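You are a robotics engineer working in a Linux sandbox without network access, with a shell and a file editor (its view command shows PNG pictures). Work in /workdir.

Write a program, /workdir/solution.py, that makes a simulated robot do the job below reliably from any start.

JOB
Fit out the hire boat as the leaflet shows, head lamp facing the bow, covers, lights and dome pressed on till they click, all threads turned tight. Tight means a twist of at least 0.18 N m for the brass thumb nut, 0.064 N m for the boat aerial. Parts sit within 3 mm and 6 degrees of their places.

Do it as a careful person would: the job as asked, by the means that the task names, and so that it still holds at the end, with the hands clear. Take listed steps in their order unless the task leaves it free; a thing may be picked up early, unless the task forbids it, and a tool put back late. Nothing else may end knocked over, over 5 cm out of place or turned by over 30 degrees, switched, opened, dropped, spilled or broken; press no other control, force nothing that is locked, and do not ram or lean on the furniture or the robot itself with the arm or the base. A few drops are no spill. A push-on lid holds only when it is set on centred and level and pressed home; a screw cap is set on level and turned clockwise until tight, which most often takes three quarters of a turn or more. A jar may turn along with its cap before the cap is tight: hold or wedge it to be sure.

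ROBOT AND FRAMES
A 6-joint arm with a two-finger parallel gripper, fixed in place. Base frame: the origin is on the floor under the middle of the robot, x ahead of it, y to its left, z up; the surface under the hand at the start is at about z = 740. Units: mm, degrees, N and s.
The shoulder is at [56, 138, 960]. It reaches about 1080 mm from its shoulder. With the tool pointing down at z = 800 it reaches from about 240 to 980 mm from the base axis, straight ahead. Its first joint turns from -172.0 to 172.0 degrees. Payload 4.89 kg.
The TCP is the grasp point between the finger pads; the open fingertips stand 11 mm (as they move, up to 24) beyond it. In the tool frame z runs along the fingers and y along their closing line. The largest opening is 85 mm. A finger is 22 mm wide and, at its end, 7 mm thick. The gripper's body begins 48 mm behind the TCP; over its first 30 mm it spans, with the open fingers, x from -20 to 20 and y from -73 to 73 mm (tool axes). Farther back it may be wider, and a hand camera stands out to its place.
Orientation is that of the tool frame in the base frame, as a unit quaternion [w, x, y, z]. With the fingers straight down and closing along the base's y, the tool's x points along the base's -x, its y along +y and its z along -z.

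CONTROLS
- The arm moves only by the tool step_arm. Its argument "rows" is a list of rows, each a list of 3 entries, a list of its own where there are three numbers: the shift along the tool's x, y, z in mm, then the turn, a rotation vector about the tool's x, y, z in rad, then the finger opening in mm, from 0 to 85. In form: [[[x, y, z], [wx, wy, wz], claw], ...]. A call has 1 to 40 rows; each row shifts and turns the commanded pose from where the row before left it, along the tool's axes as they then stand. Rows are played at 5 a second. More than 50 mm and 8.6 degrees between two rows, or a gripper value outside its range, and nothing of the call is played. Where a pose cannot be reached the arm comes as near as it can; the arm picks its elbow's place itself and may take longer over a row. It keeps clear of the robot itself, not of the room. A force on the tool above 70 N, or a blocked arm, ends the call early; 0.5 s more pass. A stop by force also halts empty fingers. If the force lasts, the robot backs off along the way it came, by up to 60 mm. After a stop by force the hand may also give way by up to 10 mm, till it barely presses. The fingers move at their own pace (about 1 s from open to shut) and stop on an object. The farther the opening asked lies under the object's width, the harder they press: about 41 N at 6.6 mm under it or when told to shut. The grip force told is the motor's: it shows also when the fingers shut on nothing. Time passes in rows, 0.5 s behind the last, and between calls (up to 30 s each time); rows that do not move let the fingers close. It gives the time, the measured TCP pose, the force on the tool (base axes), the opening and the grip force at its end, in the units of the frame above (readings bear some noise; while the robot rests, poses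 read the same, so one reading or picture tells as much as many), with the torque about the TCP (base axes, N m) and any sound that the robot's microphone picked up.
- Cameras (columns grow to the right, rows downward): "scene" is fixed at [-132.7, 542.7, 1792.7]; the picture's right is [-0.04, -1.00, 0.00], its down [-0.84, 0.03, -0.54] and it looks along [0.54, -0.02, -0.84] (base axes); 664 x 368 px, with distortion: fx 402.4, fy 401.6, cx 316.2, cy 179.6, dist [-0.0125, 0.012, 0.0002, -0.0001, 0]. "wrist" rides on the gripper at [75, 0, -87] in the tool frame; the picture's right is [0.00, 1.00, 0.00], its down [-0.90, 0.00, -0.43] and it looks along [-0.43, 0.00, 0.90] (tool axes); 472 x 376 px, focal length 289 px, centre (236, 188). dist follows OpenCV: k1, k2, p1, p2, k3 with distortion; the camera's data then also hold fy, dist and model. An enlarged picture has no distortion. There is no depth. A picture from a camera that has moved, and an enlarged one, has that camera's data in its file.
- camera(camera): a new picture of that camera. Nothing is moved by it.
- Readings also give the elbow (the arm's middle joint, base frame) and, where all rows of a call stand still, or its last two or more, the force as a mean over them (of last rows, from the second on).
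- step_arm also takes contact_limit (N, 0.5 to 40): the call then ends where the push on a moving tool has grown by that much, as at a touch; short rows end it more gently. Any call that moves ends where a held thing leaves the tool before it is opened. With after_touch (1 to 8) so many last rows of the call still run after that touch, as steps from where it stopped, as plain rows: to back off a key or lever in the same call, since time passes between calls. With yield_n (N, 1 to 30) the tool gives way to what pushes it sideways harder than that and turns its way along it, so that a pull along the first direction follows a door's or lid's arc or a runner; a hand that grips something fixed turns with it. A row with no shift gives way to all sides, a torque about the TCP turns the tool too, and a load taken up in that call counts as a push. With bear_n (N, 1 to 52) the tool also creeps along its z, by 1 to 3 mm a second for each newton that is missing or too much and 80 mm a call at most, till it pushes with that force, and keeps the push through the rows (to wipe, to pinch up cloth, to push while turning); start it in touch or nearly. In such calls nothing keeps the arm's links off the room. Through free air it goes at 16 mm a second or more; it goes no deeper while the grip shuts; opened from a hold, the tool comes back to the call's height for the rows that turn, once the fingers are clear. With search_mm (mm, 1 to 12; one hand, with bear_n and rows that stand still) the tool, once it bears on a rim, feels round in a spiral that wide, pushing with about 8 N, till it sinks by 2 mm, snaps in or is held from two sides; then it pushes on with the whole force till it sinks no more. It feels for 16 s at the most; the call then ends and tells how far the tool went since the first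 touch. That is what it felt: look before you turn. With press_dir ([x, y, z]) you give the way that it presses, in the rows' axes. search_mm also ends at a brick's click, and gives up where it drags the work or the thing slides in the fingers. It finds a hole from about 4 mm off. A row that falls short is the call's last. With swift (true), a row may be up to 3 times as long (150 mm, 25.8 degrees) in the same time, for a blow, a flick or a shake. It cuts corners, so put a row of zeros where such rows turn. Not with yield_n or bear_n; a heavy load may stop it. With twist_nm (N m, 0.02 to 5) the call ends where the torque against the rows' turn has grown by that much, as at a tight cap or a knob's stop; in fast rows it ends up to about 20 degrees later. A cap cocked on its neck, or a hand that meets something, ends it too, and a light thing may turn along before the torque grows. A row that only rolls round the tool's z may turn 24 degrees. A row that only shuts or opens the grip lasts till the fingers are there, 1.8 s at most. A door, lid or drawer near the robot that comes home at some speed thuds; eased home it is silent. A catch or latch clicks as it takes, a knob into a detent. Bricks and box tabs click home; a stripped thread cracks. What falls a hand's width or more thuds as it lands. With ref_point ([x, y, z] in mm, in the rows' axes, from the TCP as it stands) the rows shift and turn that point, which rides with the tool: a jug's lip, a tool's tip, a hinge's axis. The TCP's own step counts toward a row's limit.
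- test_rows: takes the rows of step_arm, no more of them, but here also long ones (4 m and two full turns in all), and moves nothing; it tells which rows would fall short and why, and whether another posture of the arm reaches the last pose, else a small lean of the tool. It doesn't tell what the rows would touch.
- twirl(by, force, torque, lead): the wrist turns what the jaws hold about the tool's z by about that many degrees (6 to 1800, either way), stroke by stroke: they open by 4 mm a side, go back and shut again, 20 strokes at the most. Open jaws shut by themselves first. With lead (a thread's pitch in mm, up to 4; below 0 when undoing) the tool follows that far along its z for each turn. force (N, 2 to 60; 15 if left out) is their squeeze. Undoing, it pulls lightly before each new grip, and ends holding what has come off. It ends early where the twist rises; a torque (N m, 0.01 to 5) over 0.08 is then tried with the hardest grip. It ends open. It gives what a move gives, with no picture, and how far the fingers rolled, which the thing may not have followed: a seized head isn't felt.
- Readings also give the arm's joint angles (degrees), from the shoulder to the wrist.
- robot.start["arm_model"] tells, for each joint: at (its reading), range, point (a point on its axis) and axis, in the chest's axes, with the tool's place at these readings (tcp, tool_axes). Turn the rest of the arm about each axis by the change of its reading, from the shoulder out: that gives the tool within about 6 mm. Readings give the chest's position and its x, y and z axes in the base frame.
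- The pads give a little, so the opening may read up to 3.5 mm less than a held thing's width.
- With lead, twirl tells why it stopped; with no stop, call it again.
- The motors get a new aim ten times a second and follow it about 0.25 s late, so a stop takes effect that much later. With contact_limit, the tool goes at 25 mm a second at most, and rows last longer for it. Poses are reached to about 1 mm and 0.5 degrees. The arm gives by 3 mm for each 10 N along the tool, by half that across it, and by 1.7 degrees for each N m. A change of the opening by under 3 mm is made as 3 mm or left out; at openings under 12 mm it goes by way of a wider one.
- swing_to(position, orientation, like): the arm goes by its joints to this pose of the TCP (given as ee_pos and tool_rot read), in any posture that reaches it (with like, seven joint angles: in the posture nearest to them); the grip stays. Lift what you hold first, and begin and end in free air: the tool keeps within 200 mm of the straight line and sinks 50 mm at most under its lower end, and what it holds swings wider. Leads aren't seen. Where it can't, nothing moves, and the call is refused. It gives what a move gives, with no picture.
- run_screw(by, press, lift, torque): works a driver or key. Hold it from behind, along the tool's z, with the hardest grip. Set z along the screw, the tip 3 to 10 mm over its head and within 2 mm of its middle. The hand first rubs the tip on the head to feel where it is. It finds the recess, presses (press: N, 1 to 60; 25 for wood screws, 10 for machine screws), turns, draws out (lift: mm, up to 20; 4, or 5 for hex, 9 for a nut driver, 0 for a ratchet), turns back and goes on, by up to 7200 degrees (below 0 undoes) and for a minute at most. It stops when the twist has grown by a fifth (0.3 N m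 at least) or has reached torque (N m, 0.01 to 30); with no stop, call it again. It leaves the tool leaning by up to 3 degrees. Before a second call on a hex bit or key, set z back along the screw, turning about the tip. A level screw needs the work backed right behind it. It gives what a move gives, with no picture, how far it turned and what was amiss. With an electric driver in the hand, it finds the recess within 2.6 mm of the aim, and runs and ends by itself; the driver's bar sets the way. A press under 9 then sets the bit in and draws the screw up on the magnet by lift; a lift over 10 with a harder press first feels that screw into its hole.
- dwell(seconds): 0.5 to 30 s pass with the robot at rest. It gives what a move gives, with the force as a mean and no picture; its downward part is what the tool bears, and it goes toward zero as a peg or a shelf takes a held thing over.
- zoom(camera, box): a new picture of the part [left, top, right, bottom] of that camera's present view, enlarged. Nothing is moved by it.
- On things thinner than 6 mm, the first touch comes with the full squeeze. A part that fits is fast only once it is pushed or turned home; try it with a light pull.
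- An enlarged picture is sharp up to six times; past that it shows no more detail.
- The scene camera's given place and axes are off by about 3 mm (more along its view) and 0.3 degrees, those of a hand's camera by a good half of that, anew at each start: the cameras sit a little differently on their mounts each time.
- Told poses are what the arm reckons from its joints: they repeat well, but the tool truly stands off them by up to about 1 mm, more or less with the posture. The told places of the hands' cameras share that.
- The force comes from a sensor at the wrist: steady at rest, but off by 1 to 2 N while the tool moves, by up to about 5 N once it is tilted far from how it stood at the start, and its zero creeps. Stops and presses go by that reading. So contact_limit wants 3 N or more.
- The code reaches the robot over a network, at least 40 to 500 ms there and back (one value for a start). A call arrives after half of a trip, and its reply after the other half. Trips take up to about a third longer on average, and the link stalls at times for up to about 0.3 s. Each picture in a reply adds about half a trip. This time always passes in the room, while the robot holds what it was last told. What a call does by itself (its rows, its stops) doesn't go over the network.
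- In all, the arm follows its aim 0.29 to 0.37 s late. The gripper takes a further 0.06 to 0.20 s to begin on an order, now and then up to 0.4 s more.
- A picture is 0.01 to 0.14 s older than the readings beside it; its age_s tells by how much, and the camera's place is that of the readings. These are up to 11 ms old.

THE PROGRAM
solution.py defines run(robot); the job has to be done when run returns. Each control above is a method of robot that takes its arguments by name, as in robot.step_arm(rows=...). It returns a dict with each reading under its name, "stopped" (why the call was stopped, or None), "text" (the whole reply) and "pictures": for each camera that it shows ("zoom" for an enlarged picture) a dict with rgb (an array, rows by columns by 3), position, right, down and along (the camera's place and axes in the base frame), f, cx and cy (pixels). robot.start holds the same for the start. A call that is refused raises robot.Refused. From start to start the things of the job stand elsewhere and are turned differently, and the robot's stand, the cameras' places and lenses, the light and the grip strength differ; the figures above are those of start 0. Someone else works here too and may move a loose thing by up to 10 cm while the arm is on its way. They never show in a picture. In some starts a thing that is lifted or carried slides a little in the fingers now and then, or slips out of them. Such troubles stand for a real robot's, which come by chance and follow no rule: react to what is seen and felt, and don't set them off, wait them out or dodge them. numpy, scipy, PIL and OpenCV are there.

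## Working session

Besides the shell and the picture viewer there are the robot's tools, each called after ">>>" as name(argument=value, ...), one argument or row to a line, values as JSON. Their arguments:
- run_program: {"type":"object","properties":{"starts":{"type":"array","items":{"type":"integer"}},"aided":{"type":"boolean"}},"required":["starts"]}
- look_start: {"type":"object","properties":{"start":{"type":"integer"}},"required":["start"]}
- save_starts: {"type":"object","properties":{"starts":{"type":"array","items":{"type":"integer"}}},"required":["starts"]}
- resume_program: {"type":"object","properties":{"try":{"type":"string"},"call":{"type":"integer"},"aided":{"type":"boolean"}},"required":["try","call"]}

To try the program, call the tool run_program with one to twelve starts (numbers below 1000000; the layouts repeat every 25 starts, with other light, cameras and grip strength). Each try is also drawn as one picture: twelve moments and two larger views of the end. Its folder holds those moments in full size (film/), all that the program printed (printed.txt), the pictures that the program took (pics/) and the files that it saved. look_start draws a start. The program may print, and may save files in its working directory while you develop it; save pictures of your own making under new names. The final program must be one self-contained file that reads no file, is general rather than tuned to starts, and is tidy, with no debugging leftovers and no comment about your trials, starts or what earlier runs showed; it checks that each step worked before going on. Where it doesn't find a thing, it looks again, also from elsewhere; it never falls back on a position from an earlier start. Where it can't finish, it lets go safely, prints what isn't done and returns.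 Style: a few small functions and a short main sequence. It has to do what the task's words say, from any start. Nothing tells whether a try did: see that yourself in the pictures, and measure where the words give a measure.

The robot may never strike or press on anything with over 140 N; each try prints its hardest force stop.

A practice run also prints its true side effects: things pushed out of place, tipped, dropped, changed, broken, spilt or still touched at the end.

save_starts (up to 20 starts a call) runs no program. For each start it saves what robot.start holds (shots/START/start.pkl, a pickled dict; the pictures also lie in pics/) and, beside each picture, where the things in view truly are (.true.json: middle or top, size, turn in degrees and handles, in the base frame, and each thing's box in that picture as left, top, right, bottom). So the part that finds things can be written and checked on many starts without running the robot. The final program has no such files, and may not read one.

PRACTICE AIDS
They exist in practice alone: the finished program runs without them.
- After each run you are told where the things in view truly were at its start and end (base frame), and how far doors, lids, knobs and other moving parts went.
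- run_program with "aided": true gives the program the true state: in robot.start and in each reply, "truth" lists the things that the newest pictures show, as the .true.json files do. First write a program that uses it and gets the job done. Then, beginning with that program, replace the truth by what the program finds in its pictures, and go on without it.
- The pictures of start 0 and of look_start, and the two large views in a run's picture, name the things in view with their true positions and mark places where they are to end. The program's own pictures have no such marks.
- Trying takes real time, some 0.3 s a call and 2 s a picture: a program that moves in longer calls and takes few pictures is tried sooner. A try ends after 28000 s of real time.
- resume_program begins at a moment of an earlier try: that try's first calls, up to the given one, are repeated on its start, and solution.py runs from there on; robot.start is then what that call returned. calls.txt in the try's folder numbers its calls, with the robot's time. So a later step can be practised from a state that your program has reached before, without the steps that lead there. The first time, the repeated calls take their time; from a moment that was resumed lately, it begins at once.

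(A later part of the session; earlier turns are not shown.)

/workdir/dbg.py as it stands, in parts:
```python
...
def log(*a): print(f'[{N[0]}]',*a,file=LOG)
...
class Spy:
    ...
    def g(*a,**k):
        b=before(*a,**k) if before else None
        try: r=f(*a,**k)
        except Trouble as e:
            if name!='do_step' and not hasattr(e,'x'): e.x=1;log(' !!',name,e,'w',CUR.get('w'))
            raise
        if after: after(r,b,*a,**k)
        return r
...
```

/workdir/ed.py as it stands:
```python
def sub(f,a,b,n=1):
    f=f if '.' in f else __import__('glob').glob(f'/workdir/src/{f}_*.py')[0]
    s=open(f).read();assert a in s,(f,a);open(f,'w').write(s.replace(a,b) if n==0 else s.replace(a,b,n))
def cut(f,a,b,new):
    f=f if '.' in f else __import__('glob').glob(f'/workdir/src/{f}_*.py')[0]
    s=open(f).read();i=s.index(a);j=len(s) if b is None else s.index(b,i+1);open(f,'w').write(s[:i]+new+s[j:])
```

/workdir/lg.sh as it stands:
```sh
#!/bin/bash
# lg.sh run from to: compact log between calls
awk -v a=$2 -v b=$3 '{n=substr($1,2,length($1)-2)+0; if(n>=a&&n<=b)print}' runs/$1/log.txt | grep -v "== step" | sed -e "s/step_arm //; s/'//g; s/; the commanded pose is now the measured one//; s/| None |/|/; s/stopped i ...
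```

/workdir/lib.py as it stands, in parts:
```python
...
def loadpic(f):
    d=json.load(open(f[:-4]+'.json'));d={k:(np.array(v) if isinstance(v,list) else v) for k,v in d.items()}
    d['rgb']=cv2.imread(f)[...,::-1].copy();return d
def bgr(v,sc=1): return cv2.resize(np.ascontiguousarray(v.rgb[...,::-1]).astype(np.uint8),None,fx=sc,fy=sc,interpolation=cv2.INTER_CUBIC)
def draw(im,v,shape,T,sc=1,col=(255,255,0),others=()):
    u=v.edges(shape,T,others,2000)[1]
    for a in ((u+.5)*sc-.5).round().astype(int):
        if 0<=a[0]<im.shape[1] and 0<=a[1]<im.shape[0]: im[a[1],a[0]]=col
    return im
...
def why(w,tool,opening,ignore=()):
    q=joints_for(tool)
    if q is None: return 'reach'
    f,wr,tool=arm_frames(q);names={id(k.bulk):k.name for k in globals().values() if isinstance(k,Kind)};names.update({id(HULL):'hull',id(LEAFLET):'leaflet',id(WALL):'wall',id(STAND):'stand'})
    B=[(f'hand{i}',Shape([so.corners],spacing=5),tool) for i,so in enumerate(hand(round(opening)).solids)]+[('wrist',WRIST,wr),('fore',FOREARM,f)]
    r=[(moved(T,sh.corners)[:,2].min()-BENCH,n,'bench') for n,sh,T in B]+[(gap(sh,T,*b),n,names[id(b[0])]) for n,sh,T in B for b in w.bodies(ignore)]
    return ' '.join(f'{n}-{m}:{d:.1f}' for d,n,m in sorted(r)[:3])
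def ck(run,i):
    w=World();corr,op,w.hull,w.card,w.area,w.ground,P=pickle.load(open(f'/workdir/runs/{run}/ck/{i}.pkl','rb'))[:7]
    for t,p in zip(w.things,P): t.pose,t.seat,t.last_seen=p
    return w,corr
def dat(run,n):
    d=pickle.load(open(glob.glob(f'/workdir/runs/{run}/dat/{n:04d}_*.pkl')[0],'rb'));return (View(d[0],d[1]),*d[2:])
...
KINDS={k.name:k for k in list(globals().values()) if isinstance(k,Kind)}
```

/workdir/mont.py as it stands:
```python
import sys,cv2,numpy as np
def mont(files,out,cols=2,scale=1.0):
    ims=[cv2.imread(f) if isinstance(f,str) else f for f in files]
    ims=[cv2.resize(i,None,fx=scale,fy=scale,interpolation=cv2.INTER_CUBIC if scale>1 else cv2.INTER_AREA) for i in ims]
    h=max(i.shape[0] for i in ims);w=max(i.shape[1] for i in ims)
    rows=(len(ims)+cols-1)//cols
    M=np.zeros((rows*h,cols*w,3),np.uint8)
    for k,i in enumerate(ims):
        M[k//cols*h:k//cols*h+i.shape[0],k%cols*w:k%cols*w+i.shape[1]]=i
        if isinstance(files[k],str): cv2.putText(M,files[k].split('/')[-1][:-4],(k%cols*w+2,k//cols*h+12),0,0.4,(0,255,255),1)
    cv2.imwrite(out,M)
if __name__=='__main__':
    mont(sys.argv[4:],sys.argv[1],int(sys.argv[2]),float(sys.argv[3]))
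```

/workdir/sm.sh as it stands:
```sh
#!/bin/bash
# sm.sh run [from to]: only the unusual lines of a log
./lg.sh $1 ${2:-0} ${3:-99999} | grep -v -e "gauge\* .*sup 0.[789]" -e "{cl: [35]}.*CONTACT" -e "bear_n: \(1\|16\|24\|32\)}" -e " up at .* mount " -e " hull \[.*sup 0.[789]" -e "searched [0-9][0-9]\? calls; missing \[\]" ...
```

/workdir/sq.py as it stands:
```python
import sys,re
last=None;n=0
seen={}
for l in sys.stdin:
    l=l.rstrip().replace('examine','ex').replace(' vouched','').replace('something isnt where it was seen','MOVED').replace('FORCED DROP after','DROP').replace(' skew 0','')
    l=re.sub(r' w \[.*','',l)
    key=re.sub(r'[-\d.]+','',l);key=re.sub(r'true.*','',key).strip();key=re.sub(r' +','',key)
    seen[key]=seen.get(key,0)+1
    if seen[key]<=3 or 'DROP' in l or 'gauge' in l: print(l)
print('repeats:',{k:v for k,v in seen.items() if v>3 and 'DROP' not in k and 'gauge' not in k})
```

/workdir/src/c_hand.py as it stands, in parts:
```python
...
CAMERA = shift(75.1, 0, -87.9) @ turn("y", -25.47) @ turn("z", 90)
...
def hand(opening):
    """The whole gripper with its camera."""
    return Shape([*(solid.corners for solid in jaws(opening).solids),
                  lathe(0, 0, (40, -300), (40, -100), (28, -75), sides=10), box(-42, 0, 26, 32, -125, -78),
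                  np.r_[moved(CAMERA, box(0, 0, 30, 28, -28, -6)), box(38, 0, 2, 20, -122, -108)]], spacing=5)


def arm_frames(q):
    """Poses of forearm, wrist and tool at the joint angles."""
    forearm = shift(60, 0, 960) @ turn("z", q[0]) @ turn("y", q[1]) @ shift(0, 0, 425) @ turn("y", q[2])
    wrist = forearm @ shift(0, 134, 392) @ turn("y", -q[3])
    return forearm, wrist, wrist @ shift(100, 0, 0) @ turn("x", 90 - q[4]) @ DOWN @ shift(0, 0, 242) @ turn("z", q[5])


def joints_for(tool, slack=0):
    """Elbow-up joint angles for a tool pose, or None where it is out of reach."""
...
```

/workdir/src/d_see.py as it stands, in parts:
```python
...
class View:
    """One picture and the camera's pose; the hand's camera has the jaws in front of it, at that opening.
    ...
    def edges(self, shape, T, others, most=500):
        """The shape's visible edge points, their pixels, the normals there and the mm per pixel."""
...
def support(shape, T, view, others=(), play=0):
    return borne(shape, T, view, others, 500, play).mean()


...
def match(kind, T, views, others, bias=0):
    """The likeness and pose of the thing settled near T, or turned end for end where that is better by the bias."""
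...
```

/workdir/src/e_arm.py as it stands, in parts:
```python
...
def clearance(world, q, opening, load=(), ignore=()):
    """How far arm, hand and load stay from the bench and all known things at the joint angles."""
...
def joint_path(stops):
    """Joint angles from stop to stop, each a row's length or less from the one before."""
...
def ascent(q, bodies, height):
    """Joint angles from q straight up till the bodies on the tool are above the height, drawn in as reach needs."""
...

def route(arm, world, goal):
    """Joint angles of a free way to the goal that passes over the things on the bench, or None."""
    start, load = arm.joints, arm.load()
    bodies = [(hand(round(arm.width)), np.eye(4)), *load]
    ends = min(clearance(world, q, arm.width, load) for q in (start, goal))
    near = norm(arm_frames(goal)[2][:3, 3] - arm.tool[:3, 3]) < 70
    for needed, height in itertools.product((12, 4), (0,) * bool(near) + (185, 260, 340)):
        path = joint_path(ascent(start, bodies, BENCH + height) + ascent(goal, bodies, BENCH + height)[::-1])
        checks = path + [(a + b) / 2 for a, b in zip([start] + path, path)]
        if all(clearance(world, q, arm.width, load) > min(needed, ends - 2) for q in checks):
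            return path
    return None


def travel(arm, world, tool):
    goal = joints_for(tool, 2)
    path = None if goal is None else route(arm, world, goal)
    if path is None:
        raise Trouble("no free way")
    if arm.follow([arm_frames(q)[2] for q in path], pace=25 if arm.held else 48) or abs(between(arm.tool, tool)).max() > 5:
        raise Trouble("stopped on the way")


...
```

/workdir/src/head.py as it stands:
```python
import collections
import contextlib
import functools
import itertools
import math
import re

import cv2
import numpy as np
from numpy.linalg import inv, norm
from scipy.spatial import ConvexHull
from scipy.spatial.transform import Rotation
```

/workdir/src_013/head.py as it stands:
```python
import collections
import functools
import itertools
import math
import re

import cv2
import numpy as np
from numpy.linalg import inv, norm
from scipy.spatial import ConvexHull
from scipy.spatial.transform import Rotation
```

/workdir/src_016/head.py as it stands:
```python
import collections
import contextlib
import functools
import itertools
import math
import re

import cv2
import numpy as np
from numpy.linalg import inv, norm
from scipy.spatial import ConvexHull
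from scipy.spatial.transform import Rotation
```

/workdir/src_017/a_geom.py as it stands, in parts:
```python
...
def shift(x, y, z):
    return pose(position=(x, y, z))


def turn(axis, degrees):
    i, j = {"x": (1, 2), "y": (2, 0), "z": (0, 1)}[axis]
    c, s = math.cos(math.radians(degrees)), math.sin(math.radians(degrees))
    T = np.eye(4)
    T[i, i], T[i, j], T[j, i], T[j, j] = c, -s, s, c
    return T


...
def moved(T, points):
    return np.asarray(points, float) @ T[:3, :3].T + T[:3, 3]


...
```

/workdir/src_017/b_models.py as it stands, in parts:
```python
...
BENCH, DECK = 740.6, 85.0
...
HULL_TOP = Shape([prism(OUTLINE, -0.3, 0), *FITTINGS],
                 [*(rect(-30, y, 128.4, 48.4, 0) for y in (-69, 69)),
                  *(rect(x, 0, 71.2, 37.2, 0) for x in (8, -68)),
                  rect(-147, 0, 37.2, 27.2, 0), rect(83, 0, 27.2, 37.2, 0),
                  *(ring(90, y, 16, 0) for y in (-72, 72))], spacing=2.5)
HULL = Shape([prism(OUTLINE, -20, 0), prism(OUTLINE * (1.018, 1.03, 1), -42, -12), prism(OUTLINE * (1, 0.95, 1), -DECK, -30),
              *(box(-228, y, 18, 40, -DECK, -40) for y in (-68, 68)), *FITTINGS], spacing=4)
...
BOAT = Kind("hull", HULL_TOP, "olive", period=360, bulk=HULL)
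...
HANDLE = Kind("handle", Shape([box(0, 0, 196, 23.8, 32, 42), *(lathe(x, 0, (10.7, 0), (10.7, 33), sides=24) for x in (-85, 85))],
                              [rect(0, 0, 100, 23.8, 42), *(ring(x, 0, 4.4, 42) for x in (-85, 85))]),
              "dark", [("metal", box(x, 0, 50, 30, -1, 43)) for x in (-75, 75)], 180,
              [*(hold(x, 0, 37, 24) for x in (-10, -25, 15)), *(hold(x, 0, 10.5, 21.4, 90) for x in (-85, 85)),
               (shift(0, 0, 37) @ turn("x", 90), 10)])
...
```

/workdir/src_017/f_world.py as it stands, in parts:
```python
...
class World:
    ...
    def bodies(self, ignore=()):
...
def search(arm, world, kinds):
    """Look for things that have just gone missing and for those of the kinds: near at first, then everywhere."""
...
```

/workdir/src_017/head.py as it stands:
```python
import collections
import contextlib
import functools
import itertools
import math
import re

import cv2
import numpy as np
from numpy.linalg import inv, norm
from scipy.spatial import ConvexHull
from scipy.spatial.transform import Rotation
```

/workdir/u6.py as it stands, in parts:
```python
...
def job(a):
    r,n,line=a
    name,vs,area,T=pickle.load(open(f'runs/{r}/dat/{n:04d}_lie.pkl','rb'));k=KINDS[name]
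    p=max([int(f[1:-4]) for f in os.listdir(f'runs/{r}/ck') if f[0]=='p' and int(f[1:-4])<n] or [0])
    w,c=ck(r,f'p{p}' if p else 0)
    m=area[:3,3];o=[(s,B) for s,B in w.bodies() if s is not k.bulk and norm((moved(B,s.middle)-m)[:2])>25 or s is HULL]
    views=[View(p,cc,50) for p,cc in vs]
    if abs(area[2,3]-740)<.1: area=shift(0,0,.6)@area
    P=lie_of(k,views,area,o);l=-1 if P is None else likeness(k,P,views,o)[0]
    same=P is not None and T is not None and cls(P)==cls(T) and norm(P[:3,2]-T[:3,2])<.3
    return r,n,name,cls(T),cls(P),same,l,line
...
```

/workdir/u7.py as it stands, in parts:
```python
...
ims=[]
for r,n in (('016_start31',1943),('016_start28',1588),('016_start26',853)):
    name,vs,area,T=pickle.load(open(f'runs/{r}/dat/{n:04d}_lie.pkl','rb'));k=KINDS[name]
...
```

View /workdir/tmp/a.png

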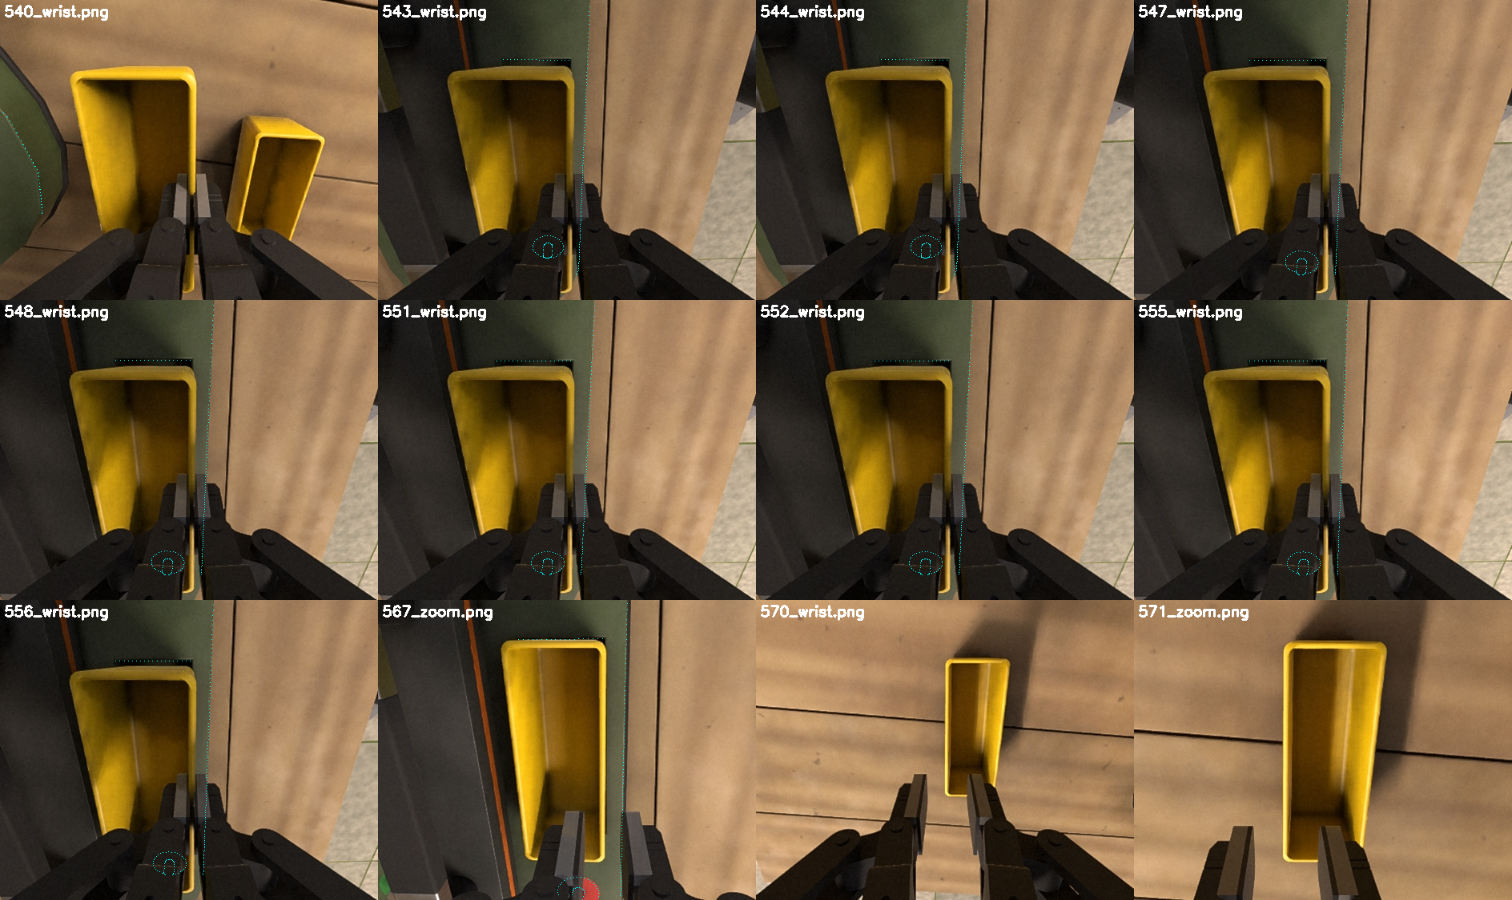

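```bash
cd /workdir; python3 - <<'E'
from lib import *
r='017_start57'
w,c=ck(r,15)
ims=[]
for n in ('586_wrist','596_zoom','599_wrist','614_wrist','653_wrist','809_wrist'):
    f=f'runs/{r}/pics/{n}.png'
    v=View(loadpic(f),c,42);im=draw(bgr(v),v,HULL_TOP,w.hull,others=w.bodies([BOAT]));cv2.putText(im,f.split('/')[-1],(5,20),0,.6,(255,255,255),2);ims.append(cv2.resize(im,(472,376)))
mont(ims,'tmp/a.png',3)
E
```

```text
(no output)
```

View /workdir/tmp/a.png

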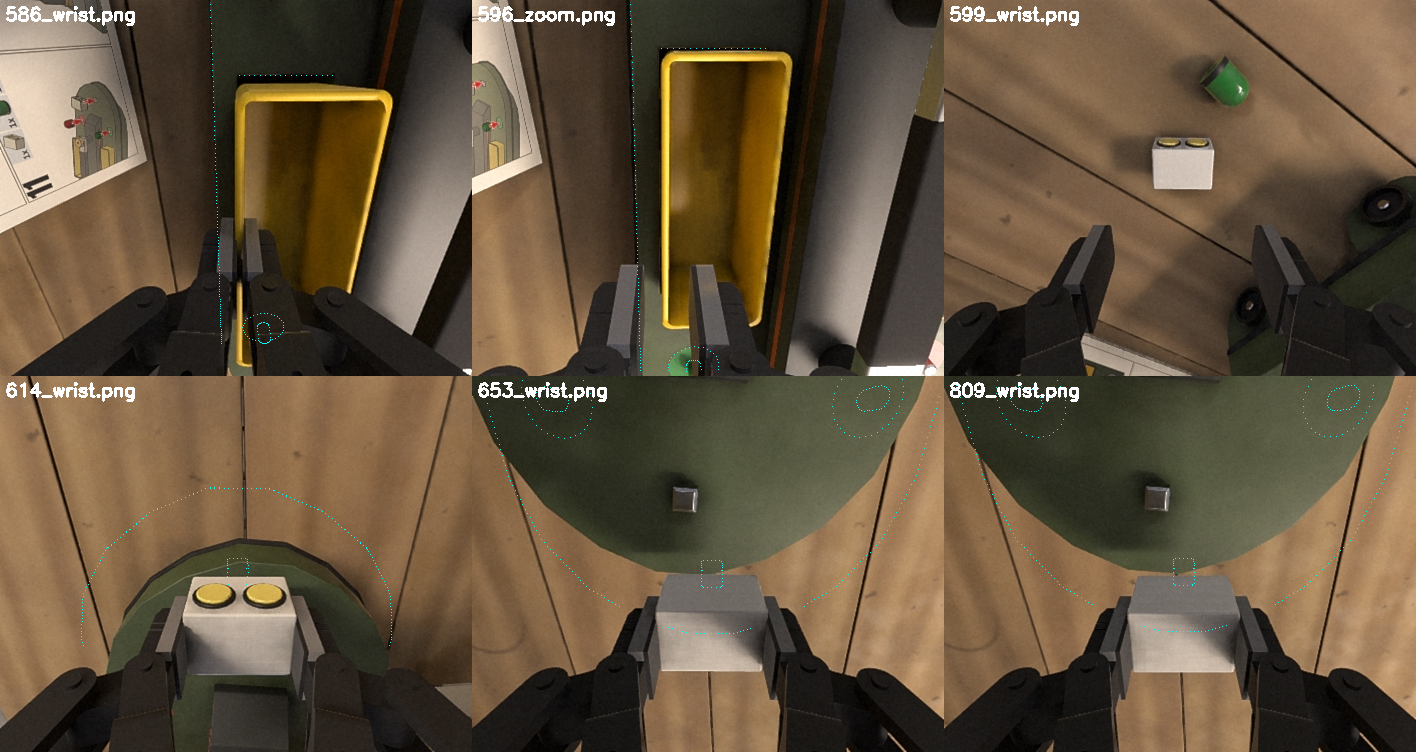

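```bash
cd /workdir; python3 - <<'E'
from lib import *
r='017_start57'
w,c=ck(r,15)
ims=[]
H2=shift(567+(540-539.4)*0,454,825.6)@turn('z',128)
for n in ('599_wrist','607_zoom','638_wrist'):
    f=f'runs/{r}/pics/{n}.png'
    v=View(loadpic(f),c,42);im=draw(bgr(v),v,HULL,w.hull);draw(im,v,HULL,H2,col=(0,0,255));cv2.putText(im,f.split('/')[-1],(5,20),0,.6,(255,255,255),2);ims.append(cv2.resize(im,(472,376)))
mont(ims,'tmp/a.png',3)
E
./sm.sh 017_start56 | python3 sq.py | grep -v twirl; ./lg.sh 017_start56 330 420
```

```text
[31] survey missing []
[88] {bear_n: 10, search_mm: 3.5} dz=0.3 w 36.1 | went: [-1.2, -0.4, -0.5]
[135] gauge [ 0.6 -0.1 4.4 -0. -0. 0. ] sup 0.92 w 26.0
[203] {bear_n: 10, search_mm: 3.5} dz=0.1 w 27.6 | row 5: SANK | went: [0.5, -1.6, -21.0]
[221] gauge* [-0.3 -0.2 -1.3 -0. 0. -0. ] sup 0.66 w 46.0
[224] gauge [ 0. -0.1 0. -0. 1.4 -0. ] sup 0.83 w 46.0
[268] {bear_n: 10, search_mm: 3.5} dz=2.5 w 45.5 | went: [0.7, -3.6, -5.3]
[292] gauge [0.5 0.1 1.9 0. 1.9 0. ] sup 0.87 w 54.1
[293] !! relocate the hull isnt where it was seen
[314] ex cowl up off 2 n4 like 0.63 true d1 tilt0
[356] {} w 0.0 | row 20: the held thing left the tool |
[368] ex handle NOT THERE [ 187.4 -170.4 752. ] n3 like 0.05 true d284 tilt108
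[377] ex handle NOT THERE [ 200. -173.1 761.6] n3 like 0.05 true d273 tilt108
[392] ex handle NOT THERE [ 329.2 -403. 837. ] n4 like 0.24 true d7 tilt108
[563] searched 207 calls; missing [handle]
[563] !! plan it cant be found
[794] searched 231 calls; missing [handle]
[794] GAVE UP too long
[806] {} w 0.0 | row 25: the held thing left the tool | heard: thud
[821] ex aerial up off 1 n4 like 0.57
[866] gauge [-0.1 0.1 -1.2 -0.4 0. 0. ] sup 0.86 w 2.8
[896] gauge [ 0. 0.2 1.2 -3. 0. -0. ] sup 0.86 w 2.8
[900] gauge [ 0.1 -0.2 -2.4 -3.6 -1.8 -0. ] sup 0.76 w 4.8
[904] gauge [-0.6 -0.7 -1.1 -5.6 1.6 0. ] sup 0.56 w 13.6
[905] hull [ 0.2 0.8 -1.3 -0. 0. -0.2] sup 0.68
[908] gauge [-0. -0.8 -1.5 -7.5 -0. -0. ] sup 0.64 w 15.2
[910] {} w 11.5 | row 1: the force on the tool passed its limit at 81 N (the readings are from after the stop) | stops so far: 1,
[912] {bear_n: 10, search_mm: 3.5} dz=47.2 w 2.8 | went: [-6.7, 3.5, -4.5] / stops so far: 1, the hardest at 81 N
[915] {bear_n: 10, search_mm: 3.5} dz=46.4 w 2.8 | went: [0.7, -1.0, -0.9] / stops so far: 1, the hardest at 81 N
[918] {} dz=49.8 w 2.8 | stops so far: 1, the hardest at 81 N
[919] dwell {seconds: 0.5} dz=49.8 w 2.8 | stops so far: 1, the hardest at 81 N
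[920] gauge [ 1.4 1.1 0.1 7.3 2.9 -0. ] sup 0.53 w 2.8
[922] {} dz=37.9 w 3.2 | stops so far: 1, the hardest at 81 N
[923] dwell {seconds: 0.5} dz=37.5 w 3.2 | stops so far: 1, the hardest at 81 N
[924] gauge [-1.5 0.9 1.5 1.8 10.8 0.2] sup 0.57 w 3.2
[926] {} dz=33.2 w 2.8 | stops so far: 1, the hardest at 81 N
[927] dwell {seconds: 0.5} dz=33.0 w 2.8 | stops so far: 1, the hardest at 81 N
[928] gauge [ 0.1 -0.1 0. -0.3 -0. -0. ] sup 0.34 w 2.8
[932] gauge [ 0. -0. -0.2 -0.5 -0. -0. ] sup 0.31 w 3.2
[936] {bear_n: 10, search_mm: 3.5} dz=32.2 w 2.8 | went: [-0.9, -0.8, -1.0] / stops so far: 1, the hardest at 81 N
[944] gauge [ 0. -0. 0. 0. -0. -0.] sup 0.22 w 2.8
[948] gauge [-0.3 -0.3 -0. 2.5 0. -0. ] sup 0.34 w 2.8
[952] gauge [-0.4 -0.1 0.7 0.6 0. 0. ] sup 0.30 w 2.8
[956] gauge [-0. -0. -0. 0. -0. -0.] sup 0.30 w 2.8
[969] gauge [-0. -0. -0. 0. -0. -0.] sup 0.28 w 2.8
[970] {cl: 7} dz=-47.9 w 2.8 | row 5: CONTACT | stops so far: 1, the hardest at 81 N
[985] ex hopper up off 5 n4 like 0.68 true d1 tilt0
[986] {} w 22.8 | stops so far: 1, the hardest at 81 N
[987] dwell {seconds: 0.5} w 22.8 | stops so far: 1, the hardest at 81 N
[990] {} w 22.8 | stops so far: 1, the hardest at 81 N
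[991] {cl: 5} w 22.8 | stops so far: 1, the hardest at 81 N
[992] {} w 22.8 | stops so far: 1, the hardest at 81 N
[995] dwell {seconds: 0.5} w 2.8 | stops so far: 1, the hardest at 81 N
[997] {} w 0.0 | row 16: the held thing left the tool | heard: thud / stops so far: 1, the hardest at 81 N
[999] dwell {seconds: 0.5} w 0.0 | stops so far: 1, the hardest at 81 N
[1012] ex hopper up off 1 n4 like 0.62 true d1 tilt0
[1018] {cl: 5} w 22.8 | stops so far: 1, the hardest at 81 N
[1026] gauge [ 0. -0.5 1.4 0.3 1.6 -0. ] sup 0.83 w 2.8
[1030] gauge [ 0.3 0. 0.5 1.9 -0. -0. ] sup 0.68 w 3.2
[1034] gauge [ 0.6 0.4 -3.3 0.4 -12.2 -0. ] sup 0.82 w 3.7
[1045] {bear_n: 10, search_mm: 3.5} dz=22.7 w 2.8 | row 5: SANK | went: [-5.5, -1.5, -11.4] / stops so far: 1, the hardest at 81 N
[1050] gauge [-0.8 -0.6 -0.1 -1.5 -6. -0. ] sup 0.70 w 2.8
[1054] gauge [ 0.5 0.2 -6.1 0.4 -3.7 -0. ] sup 0.69 w 3.2
[1058] gauge [-1.5 -0.1 -3.1 0.4 0. -0. ] sup 0.66 w 3.2
[1059] hull [ 0.2 0.2 -0.5 0. 0.1 0.1] sup 0.65
[1062] gauge [-0.3 -0.2 -2.5 0.8 -0. -0. ] sup 0.61 w 3.7
[1074] gauge [-2.6 -0.2 8.1 0.2 0. -0. ] sup 0.62 w 2.8
[1075] hull [ 1. -3.7 0.8 -0. -0. -0.6] sup 0.60
[1078] gauge [ 0.6 -0.1 -1.7 -0.2 -0. -0. ] sup 0.60 w 2.8
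[1082] gauge [ 0. -0.1 -1.2 1.7 0. -0. ] sup 0.62 w 2.8
[1093] {bear_n: 10, search_mm: 3.5} dz=18.5 w 2.8 | row 5: SANK | went: [-1.7, 2.5, -6.2] / stops so far: 1, the hardest at 81 N
[1099] gauge [ 1.9 0. 6.6 -2. -23. 0.2] sup 0.71 w 3.2
[1100] {cl: 7} dz=-54.9 w 3.2 | stops so far: 1, the hardest at 81 N
[1116] ex hopper up off 4 n4 like 0.64 true d1 tilt0
[1116] GAVE UP too long
[1122] {cl: 5} w 50.8 | stops so far: 1, the hardest at 81 N
[1125] lamp kept 0.02
[1149] green light x at [ 122. -843. 752.] haul tilt 90 w 23 cost 6.0
[1180] ex green light x off 2 n4 like 0.65
[1180] green light x at [ 204. -644. 752.] right tilt 60 w 23 cost 9.0
[1211] ex green light up off 0 n4 like 0.67
[1221] !! pick the fingers did not close on it
[1236] ex green light up off 5 n4 like 0.71
[1258] gauge [-0.1 0. -0.5 -0. 2.8 0. ] sup 0.94 w 22.8
[1279] {bear_n: 30} dz=22.2 w 0.0 | heard: snap / stops so far: 1, the hardest at 81 N
[1285] red light x at [ 160. -756. 752.] haul tilt 90 w 23 cost 6.0
[1317] ex red light x off 3 n4 like 0.75 true d1 tilt90
[1317] red light x at [ 178. -636. 752.] right tilt 60 w 23 cost 9.0
[1331] gauge [-0.5 0. 1.5 -0. 0. -0. ] sup 0.94 w 22.8
[1348] ex red light up off 0 n4 like 0.60 true d1 tilt0
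[1403] {bear_n: 10, search_mm: 3.5} dz=2.9 w 36.1 | row 5: SANK | went: [-0.2, 0.1, -5.9] / stops so far: 1, the hardest at 81 N
[1416] {bear_n: 30} dz=19.8 w 0.0 | stops so far: 1, the hardest at 81 N
[1417] {bear_n: 42} dz=19.0 w 0.0 | heard: snap / stops so far: 1, the hardest at 81 N
[1424] end
repeats: {'[]exhandleNOTTHERE[]nlike': 32, '[]hull[]sup': 6, '[]{bear_n:,search_mm:}dz=w|went:[,,]/stopssofar:,thehardestatN': 11, '[]{}dz=w|stopssofar:,thehardestatN': 59, '[]dwell{seconds:}dz=w|stopssofar:,thehardestatN': 30, '[]{}w|stopssofar:,thehardestatN': 121, '[]dwell{seconds:}w|stopssofar:,thehardestatN': 67, '[]{cl:}w|stopssofar:,thehardestatN': 15}
[339] {cl: 5} dz=0.9 F [0.3, 0.5, -0.7] w 54.1 | row 34: CONTACT | 
[344] handle up at [ 139. -414. 741.] mount tilt 0 w 24 cost 0.0 skew 0 clock 682.5 real 966
[355] gauge* [-0. -0.3 -1.3 -0. -0. 0. ] sup 0.87 w 23.9
[356] {} F [-0.4, 0.8, -0.1] w 0.0 | row 20: the held thing left the tool | 
[368] examine handle NOT THERE [ 187.4 -170.4 752. ] n3 like 0.05 true d284 tilt108
[377] examine handle NOT THERE [ 200. -173.1 761.6] n3 like 0.05 true d273 tilt108
[392] examine handle NOT THERE [ 329.2 -403. 837. ] n4 like 0.24 true d7 tilt108
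[404] examine handle NOT THERE [ 364.1 -368.2 837. ] n4 like 0.23 true d48 tilt108
[416] examine handle NOT THERE [ 252.3 -213.4 761.6] n4 like 0.12 true d217 tilt108
```

View /workdir/tmp/a.png

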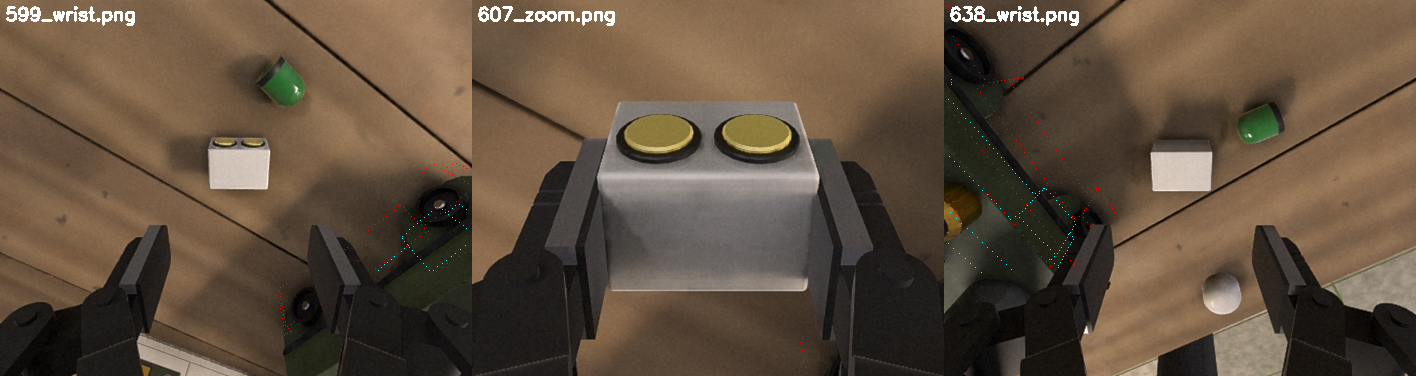

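```bash
cd /workdir; cat > w3.py <<'E'
from lib import *
r='017_start57';w,c=ck(r,'p546')
a=View(loadpic(f'runs/{r}/pics/586_wrist.png')).tool
d=json.load(open(f'runs/{r}/pics/596_zoom.json'));print(d.keys())
b=View(loadpic(f'runs/{r}/pics/599_wrist.png')).tool
v=View(loadpic(f'runs/{r}/pics/596_zoom.png'))
# the tool at 596: same orientation as at 586, eye from the zoom
t=a.copy();t[:3,3]+=v.told[:3,3]-(a@CAMERA)[:3,3]
class A:
    tool=t;joints=joints_for(t,3);width=14.
    def load(): return []
P=route(A,w,joints_for(b,2))
for q in [A.joints]+P:
    T=arm_frames(q)[2];print(moved(inv(w.hull),T[:3,3]).round(),q.round(),why(w,T,14),'|',why(w,T,62))
E
python3 w3.py; sed -n 545,549p runs/017_start57/calls.txt
```

```text
dict_keys(['position', 'right', 'down', 'along', 'f', 'cx', 'cy', 'age_s'])
[-27. -98. 114.] [  33.   43.   60.  102.   89. -100.] fore-aerial:25.0 fore-cowl:25.0 fore-dome:25.0 | fore-aerial:25.0 fore-cowl:25.0 fore-dome:25.0
[-27. -98. 124.] [  33.   43.   59.  101.   89. -100.] fore-aerial:25.0 fore-cowl:25.0 fore-dome:25.0 | fore-aerial:25.0 fore-cowl:25.0 fore-dome:25.0
[-72. -95. 124.] [ 30.  42.  60. 101.  89. -97.] fore-aerial:25.0 fore-cowl:25.0 fore-dome:25.0 | fore-aerial:25.0 fore-cowl:25.0 fore-dome:25.0
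[-116.  -88.  124.] [ 26.  42.  60. 102.  89. -95.] fore-aerial:25.0 fore-cowl:25.0 fore-dome:25.0 | fore-aerial:25.0 fore-cowl:25.0 fore-dome:25.0
[-160.  -80.  124.] [ 23.  41.  61. 102.  89. -92.] fore-aerial:25.0 fore-cowl:25.0 fore-dome:25.0 | fore-aerial:25.0 fore-cowl:25.0 fore-dome:25.0
[-203.  -68.  124.] [ 20.  41.  62. 102.  89. -89.] hand2-aerial:13.0 hand4-aerial:17.9 fore-aerial:25.0 | hand2-aerial:6.4 hand0-aerial:15.6 hand4-aerial:17.9
[-245.  -54.  124.] [ 16.  40.  63. 103.  89. -86.] hand2-aerial:17.7 hand4-aerial:20.5 fore-aerial:25.0 | hand2-aerial:-0.1 hand0-aerial:16.2 hand4-aerial:20.5
[-286.  -38.  124.] [ 13.  40.  64. 103.  89. -84.] fore-aerial:25.0 fore-cowl:25.0 fore-dome:25.0 | hand2-aerial:17.3 fore-aerial:25.0 fore-cowl:25.0
[-326.  -20.  124.] [ 10.  40.  64. 104.  90. -81.] fore-aerial:25.0 fore-cowl:25.0 fore-dome:25.0 | fore-aerial:25.0 fore-cowl:25.0 fore-dome:25.0
[-365.    1.  124.] [  7.  39.  65. 104.  90. -78.] fore-aerial:25.0 fore-cowl:25.0 fore-dome:25.0 | fore-aerial:25.0 fore-cowl:25.0 fore-dome:25.0
[-402.   24.  124.] [  3.  39.  66. 105.  90. -75.] fore-aerial:25.0 fore-cowl:25.0 fore-dome:25.0 | fore-aerial:25.0 fore-cowl:25.0 fore-dome:25.0
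[-402.   24.   84.] [  3.  40.  69. 109.  90. -75.] fore-aerial:25.0 fore-cowl:25.0 fore-dome:25.0 | fore-aerial:25.0 fore-cowl:25.0 fore-dome:25.0
[-402.   24.   44.] [  3.  43.  72. 114.  90. -75.] fore-aerial:25.0 fore-cowl:25.0 fore-dome:25.0 | fore-aerial:25.0 fore-cowl:25.0 fore-dome:25.0
545 1326.1 s dwell
546 1326.2 s zoom
547 1329.6 s step_arm
548 1330.8 s dwell
549 1330.9 s camera
```

```bash
cd /workdir; python3 - <<'E'
from ed import *
cut('e','def route(','def travel','''def route(arm, world, goal):
    """Joint angles of a free way to the goal that passes over the things on the bench, or None."""
    def room(q):
        return min(clearance(world, q, opening, load) for opening in openings)

    def free(q, needed):
        """Whether there is the room needed; close to the ends, as much as there is at them will do."""
        place = arm_frames(q)[2][:2, 3]
        return room(q) > min(needed, *(slack - 2 + max(0, norm(place - end) - 30) / 5 for slack, end in ends))
    start, load, openings = arm.joints, arm.load(), {round(arm.width), round(arm.width if arm.held else arm.opening)}
    bodies = [*((hand(opening), np.eye(4)) for opening in openings), *load]
    ends = [(room(q), arm_frames(q)[2][:2, 3]) for q in (start, goal)]
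    near = norm(arm_frames(goal)[2][:3, 3] - arm.tool[:3, 3]) < 70
    for needed, height in itertools.product((16, 5), (0,) * bool(near) + (185, 260, 340)):
        path = joint_path(ascent(start, bodies, BENCH + height) + ascent(goal, bodies, BENCH + height)[::-1])
        if all(free(q, needed) for a, b in zip([start] + path, path) for q in ((a + b) / 2, b)):
            return path
    return None


''')
E
./lg.sh 017_start51 533 650 | cut -c1-150
```

```text
[542] gauge* [-0.2 -0.2 2.2 -0.9 0. 0. ] sup 0.74 w 2.9
[545] gauge [-0.3 0.4 -0.3 -2.1 -2.3 -0. ] sup 0.89 w 2.9
[546] hull [ 0.3 0.7 0.8 0.1 -0. 0.5] sup 0.83
[560] {cl: 5} dz=4.5 F [0.3, 0.5, 1.3] w 2.9 | row 12: CONTACT | 
[561] {bear_n: 10, search_mm: 3.5} dz=2.1 F [9.5, -1.6, 7.6] w 2.9 | went: [-7.2, -6.3, -2.2]
[562] {bear_n: 1} dz=2.7 F [7.7, 0.9, 0.7] w 3.1 | 
[563] {cl: 5} dz=2.3 F [3.2, 0.9, 0.5] w 2.9 | row 3: CONTACT | 
[568] hopper up at [374. 596. 741.] mount tilt 0 w 2.9 cost 2.0 skew 0 clock 1418.3 real 2113
[579] gauge* [-0.2 -0.2 2.2 -0.1 0.8 0. ] sup 0.86 w 2.9
[583] hull [-0.4 2.3 -0.1 0. 0. 0.2] sup 0.65
[591] hull [-0.3 -0.5 0. 0. -0. 0.1] sup 0.62
[597] {cl: 5} dz=24.7 F [1.0, 0.4, 1.4] w 2.9 | row 5: CONTACT | 
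[598] {bear_n: 10, search_mm: 3.5} dz=23.5 F [0.4, 0.6, 7.3] w 3.1 | went: [0.2, -1.5, -1.2]
[599] {bear_n: 1} dz=24.5 F [0.7, 0.3, 1.9] w 2.9 | 
[600] {cl: 5} dz=24.3 F [0.6, 0.8, 0.6] w 2.9 | row 3: CONTACT | 
[601] {bear_n: 10, search_mm: 3.5} dz=23.4 F [0.7, -2.3, 9.2] w 3.1 | went: [0.0, 0.5, -0.6]
[602] {bear_n: 1} dz=24.2 F [0.2, 0.3, 1.6] w 2.9 | 
[603] {cl: 5} dz=24.1 F [0.9, 0.4, 0.9] w 2.9 | row 3: CONTACT | 
[606] gauge [-0.2 0.2 -1.2 -0.8 -0. 0. ] sup 0.85 w 2.9
[607] hull [-0. 0.2 0. 0. -0. 0. ] sup 0.64
[611] hull [ 0. -0.4 0. -0. 0. -0.1] sup 0.65
[615] hull [-0.4 0.1 0. 0. 0. 0.1] sup 0.65
[617] {cl: 5} dz=24.8 F [0.7, 0.1, 1.7] w 2.9 | row 5: CONTACT | 
[618] {bear_n: 10, search_mm: 3.5} dz=24.0 F [-1.2, -0.2, 7.7] w 3.1 | went: [0.9, 2.0, -0.5]
[619] {bear_n: 1} dz=24.7 F [0.3, 0.4, 1.2] w 2.9 | 
[620] {cl: 5} dz=24.5 F [0.5, 0.8, 0.5] w 2.9 | row 3: CONTACT | 
[621] {bear_n: 10, search_mm: 3.5} dz=22.7 F [-1.6, 1.4, 9.6] w 2.9 | went: [1.2, -1.0, -1.4]
[622] {bear_n: 1} dz=23.7 F [0.9, 0.4, 1.1] w 2.9 | 
[623] {cl: 5} dz=23.5 F [0.8, 0.2, 0.9] w 2.9 | row 3: CONTACT | 
[626] gauge [ 0.1 -0.3 0.9 0.8 0. 0. ] sup 0.88 w 2.9
[627] hull [-0.2 0.1 -1.4 -0.1 -0.1 0.1] sup 0.50
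[631] hull [ 0.5 -0.2 1.3 0.1 0.1 -0.1] sup 0.66
[635] hull [-0.2 0.3 0.1 0. -0. 0. ] sup 0.65
[637] {cl: 5} dz=25.0 F [0.8, 0.4, 1.0] w 2.9 | row 5: CONTACT | 
[638] {bear_n: 10, search_mm: 3.5} dz=21.0 F [-3.2, -3.0, 7.6] w 3.1 | went: [1.6, 3.8, -3.0]
[639] {bear_n: 1} dz=21.4 F [-2.2, -2.0, 1.3] w 3.1 | 
[640] {cl: 5} dz=21.4 F [0.3, 0.2, 0.8] w 2.9 | row 3: CONTACT | 
[641] {bear_n: 10, search_mm: 3.5} dz=20.5 F [-1.8, 0.8, 7.9] w 2.9 | went: [0.4, 1.3, -0.5]
[642] {bear_n: 1} dz=21.4 F [0.4, 0.0, 0.9] w 2.9 | 
[643] {cl: 5} dz=20.9 F [0.5, 0.3, 0.8] w 2.9 | row 3: CONTACT | 
[648] gauge [ 0.1 -0.4 5.4 2. -0. 0. ] sup 0.87 w 2.9
[649] {cl: 7} dz=-49.3 F [0.7, 0.1, 0.0] w 2.9 | 
[650] {cl: 3} dz=-53.7 F [0.4, 0.6, 0.9] w 2.9 | row 8: CONTACT | 
```

```bash
cd /workdir; python3 - <<'E'
from lib import *
ims=[]
for r,ns in (('017_start51',(557,558,594,595,634,635)),):
  for n in ns:
    fs=glob.glob(f'runs/{r}/ov/{n:04d}_*.png')
    for f in fs:
        im=cv2.imread(f);im=cv2.resize(im,(590,470),interpolation=cv2.INTER_CUBIC);cv2.putText(im,f.split('/')[-1],(5,20),0,.6,(255,255,255),2);ims.append(im)
mont(ims,'tmp/a.png',3)
E
```

```text
(no output)
```

View /workdir/tmp/a.png

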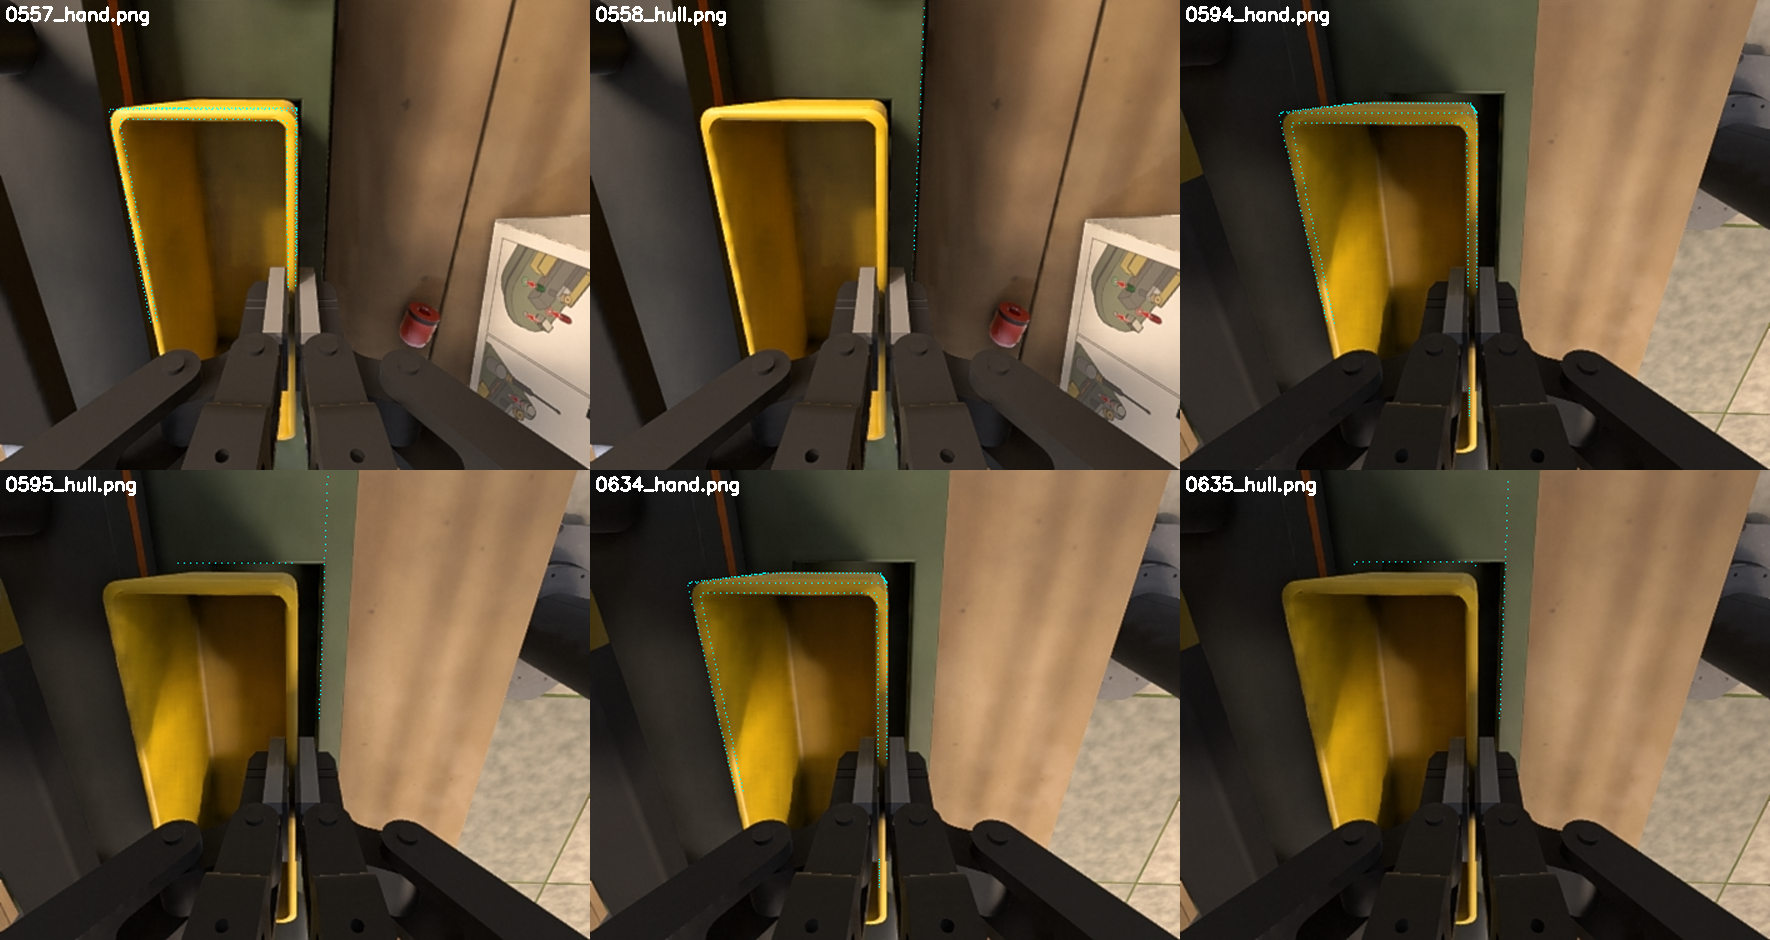

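```bash
cd /workdir; cat > w4.py <<'E'
from lib import *
for r in sorted(glob.glob('runs/01[57]_*')):
    L=open(r+'/log.txt').read().split('\n');kind=None
    for i,l in enumerate(L):
        m=re.match(r'\[(\d+)\] (\w[\w ]*) (up|x|y|top) at',l)
        if m: kind=m[2];first=True
        m=re.match(r"\[(\d+)\] +step_arm \{'contact_limit': 5\} dz=(\S+)",l)
        if m and kind=='hopper' and first:
            first=False;n=int(m[1])
            h=[g for g in sorted(glob.glob(f'{r}/dat/*_hand.pkl')) if int(g.split('/')[-1][:4])<n][-1]
            v,name,_,ih,width,_=dat(r[5:],int(h.split('/')[-1][:4]));P=v.tool@ih;G=inv(ih);side=np.sign(G[1,3])
            roll=math.degrees(math.asin(G[2,1]))*np.sign(G[1,1])*side
            went=re.search(r'first touch: (\[.*?\])',L[i+1]);wv=(P[:3,:3].T@np.array(eval(went[1])))*(np.sign(G[0,0]),side,1) if went and 'search' in L[i+1] else ''
            print(r[5:],n,'y %.1f z %.1f roll %.1f pitch %.1f'%(abs(G[1,3]),G[2,3],roll,math.degrees(math.asin(G[2,0]))),'dz',m[2],wv)
E
python3 w4.py
```

```text
017_start50 456 y 23.1 z 59.5 roll -0.3 pitch -1.7 dz 24.3 [  1.06  -0.47 -25.6 ]
017_start50 486 y 23.0 z 60.7 roll 0.8 pitch -1.1 dz 23.0 [  1.03  -1.47 -24.02]
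017_start51 560 y 23.8 z 60.1 roll -3.6 pitch 1.8 dz 4.5 [ 0.93 -9.52 -2.2 ]
017_start51 597 y 23.3 z 60.0 roll -0.4 pitch -0.8 dz 24.7 [ 1.17  0.96 -1.2 ]
017_start51 690 y 23.4 z 60.4 roll -0.2 pitch -0.7 dz 25.0 [-1.51  0.72 -0.6 ]
017_start53 523 y 24.1 z 60.2 roll -2.3 pitch -0.9 dz 23.8 [  1.13  -0.88 -25.39]
017_start53 588 y 22.8 z 60.4 roll 0.9 pitch -1.0 dz 23.4 [ -0.03   0.11 -24.1 ]
017_start54 451 y 23.3 z 63.0 roll -1.1 pitch -0.9 dz 23.0 [ 2.07  1.08 -1.01]
017_start54 485 y 23.0 z 61.5 roll 0.3 pitch -0.9 dz 22.9 [  0.07  -1.37 -24.6 ]
017_start55 545 y 23.7 z 59.7 roll -1.3 pitch -0.0 dz 23.7 [  0.7   -1.99 -24.99]
017_start55 575 y 23.4 z 60.4 roll -0.6 pitch -0.7 dz 23.0 [  0.39  -0.39 -24.7 ]
017_start56 877 y 0.4 z 57.3 roll -3.7 pitch 0.2 dz 0.6 
017_start56 911 y 17.1 z 53.7 roll 17.4 pitch -0.8 dz 51.5 [-2.55  7.64 -3.55]
017_start56 1041 y 22.9 z 57.8 roll 1.9 pitch 10.6 dz 35.4 [-0.2  0.5 -1.5]
017_start57 509 y 23.5 z 60.3 roll -0.1 pitch -0.7 dz 23.2 [ -0.27   0.29 -25.2 ]
017_start57 538 y 23.3 z 60.2 roll -0.4 pitch -1.1 dz 23.8 [  0.11  -1.14 -25.5 ]
017_start58 535 y 23.5 z 59.2 roll -1.2 pitch -0.0 dz -0.2 
017_start58 569 y 23.6 z 68.8 roll -1.5 pitch 0.0 dz 23.8 [ -0.92  -0.98 -25.09]
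017_start59 628 y 0.2 z 58.4 roll -3.3 pitch 0.0 dz -0.2 
017_start59 659 y 22.7 z 66.7 roll 0.9 pitch -0.7 dz 22.5 [ -0.31  -0.22 -24.8 ]
017_start60 569 y 0.6 z 59.4 roll -3.3 pitch 0.6 dz -1.0 
017_start60 596 y 23.1 z 60.0 roll 0.2 pitch -0.0 dz 22.8 [  1.14   0.39 -24.79]
```

```bash
cd /workdir; python3 - <<'E'
from lib import *
ims=[]
for r,n in (('017_start56',293),('016_start31',764)):
    p=max([int(g[1:-4]) for g in os.listdir(f'runs/{r}/ck') if g[0]=='p' and int(g[1:-4])<n]);w,c=ck(r,f'p{p}')
    v,name,_,ih,width,_=dat(r,n-1)
    fs=sorted(glob.glob(f'runs/{r}/pics/*_wrist.png'),key=lambda f:abs(int(f.split('/')[-1].split('_')[0])-n))[:30]
    f=min(fs,key=lambda f:norm(np.array(json.load(open(f[:-4]+'.json'))['position'])-v.told[:3,3]));print(f)
    v=View(loadpic(f),c,width);v.margin=2.5;o=w.bodies([BOAT])+[(KINDS[name].bulk,v.tool@ih)]
    ims.append(draw(bgr(v),v,HULL_TOP,w.hull,others=o));print(len(v.edges(HULL_TOP,w.hull,o,5000)[0]),support(HULL_TOP,w.hull,v,o))
name,vs,area,T=pickle.load(open('runs/017_start56/dat/0392_lie.pkl','rb'))
for p,c in vs: v=View(p,c);ims.append(draw(bgr(v),v,HANDLE.shape,T))
mont(ims,'tmp/a.png',3)
E
```

```text
runs/017_start56/pics/331_wrist.png
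17 0.009924832
runs/016_start31/pics/818_wrist.png
0 0.0
```

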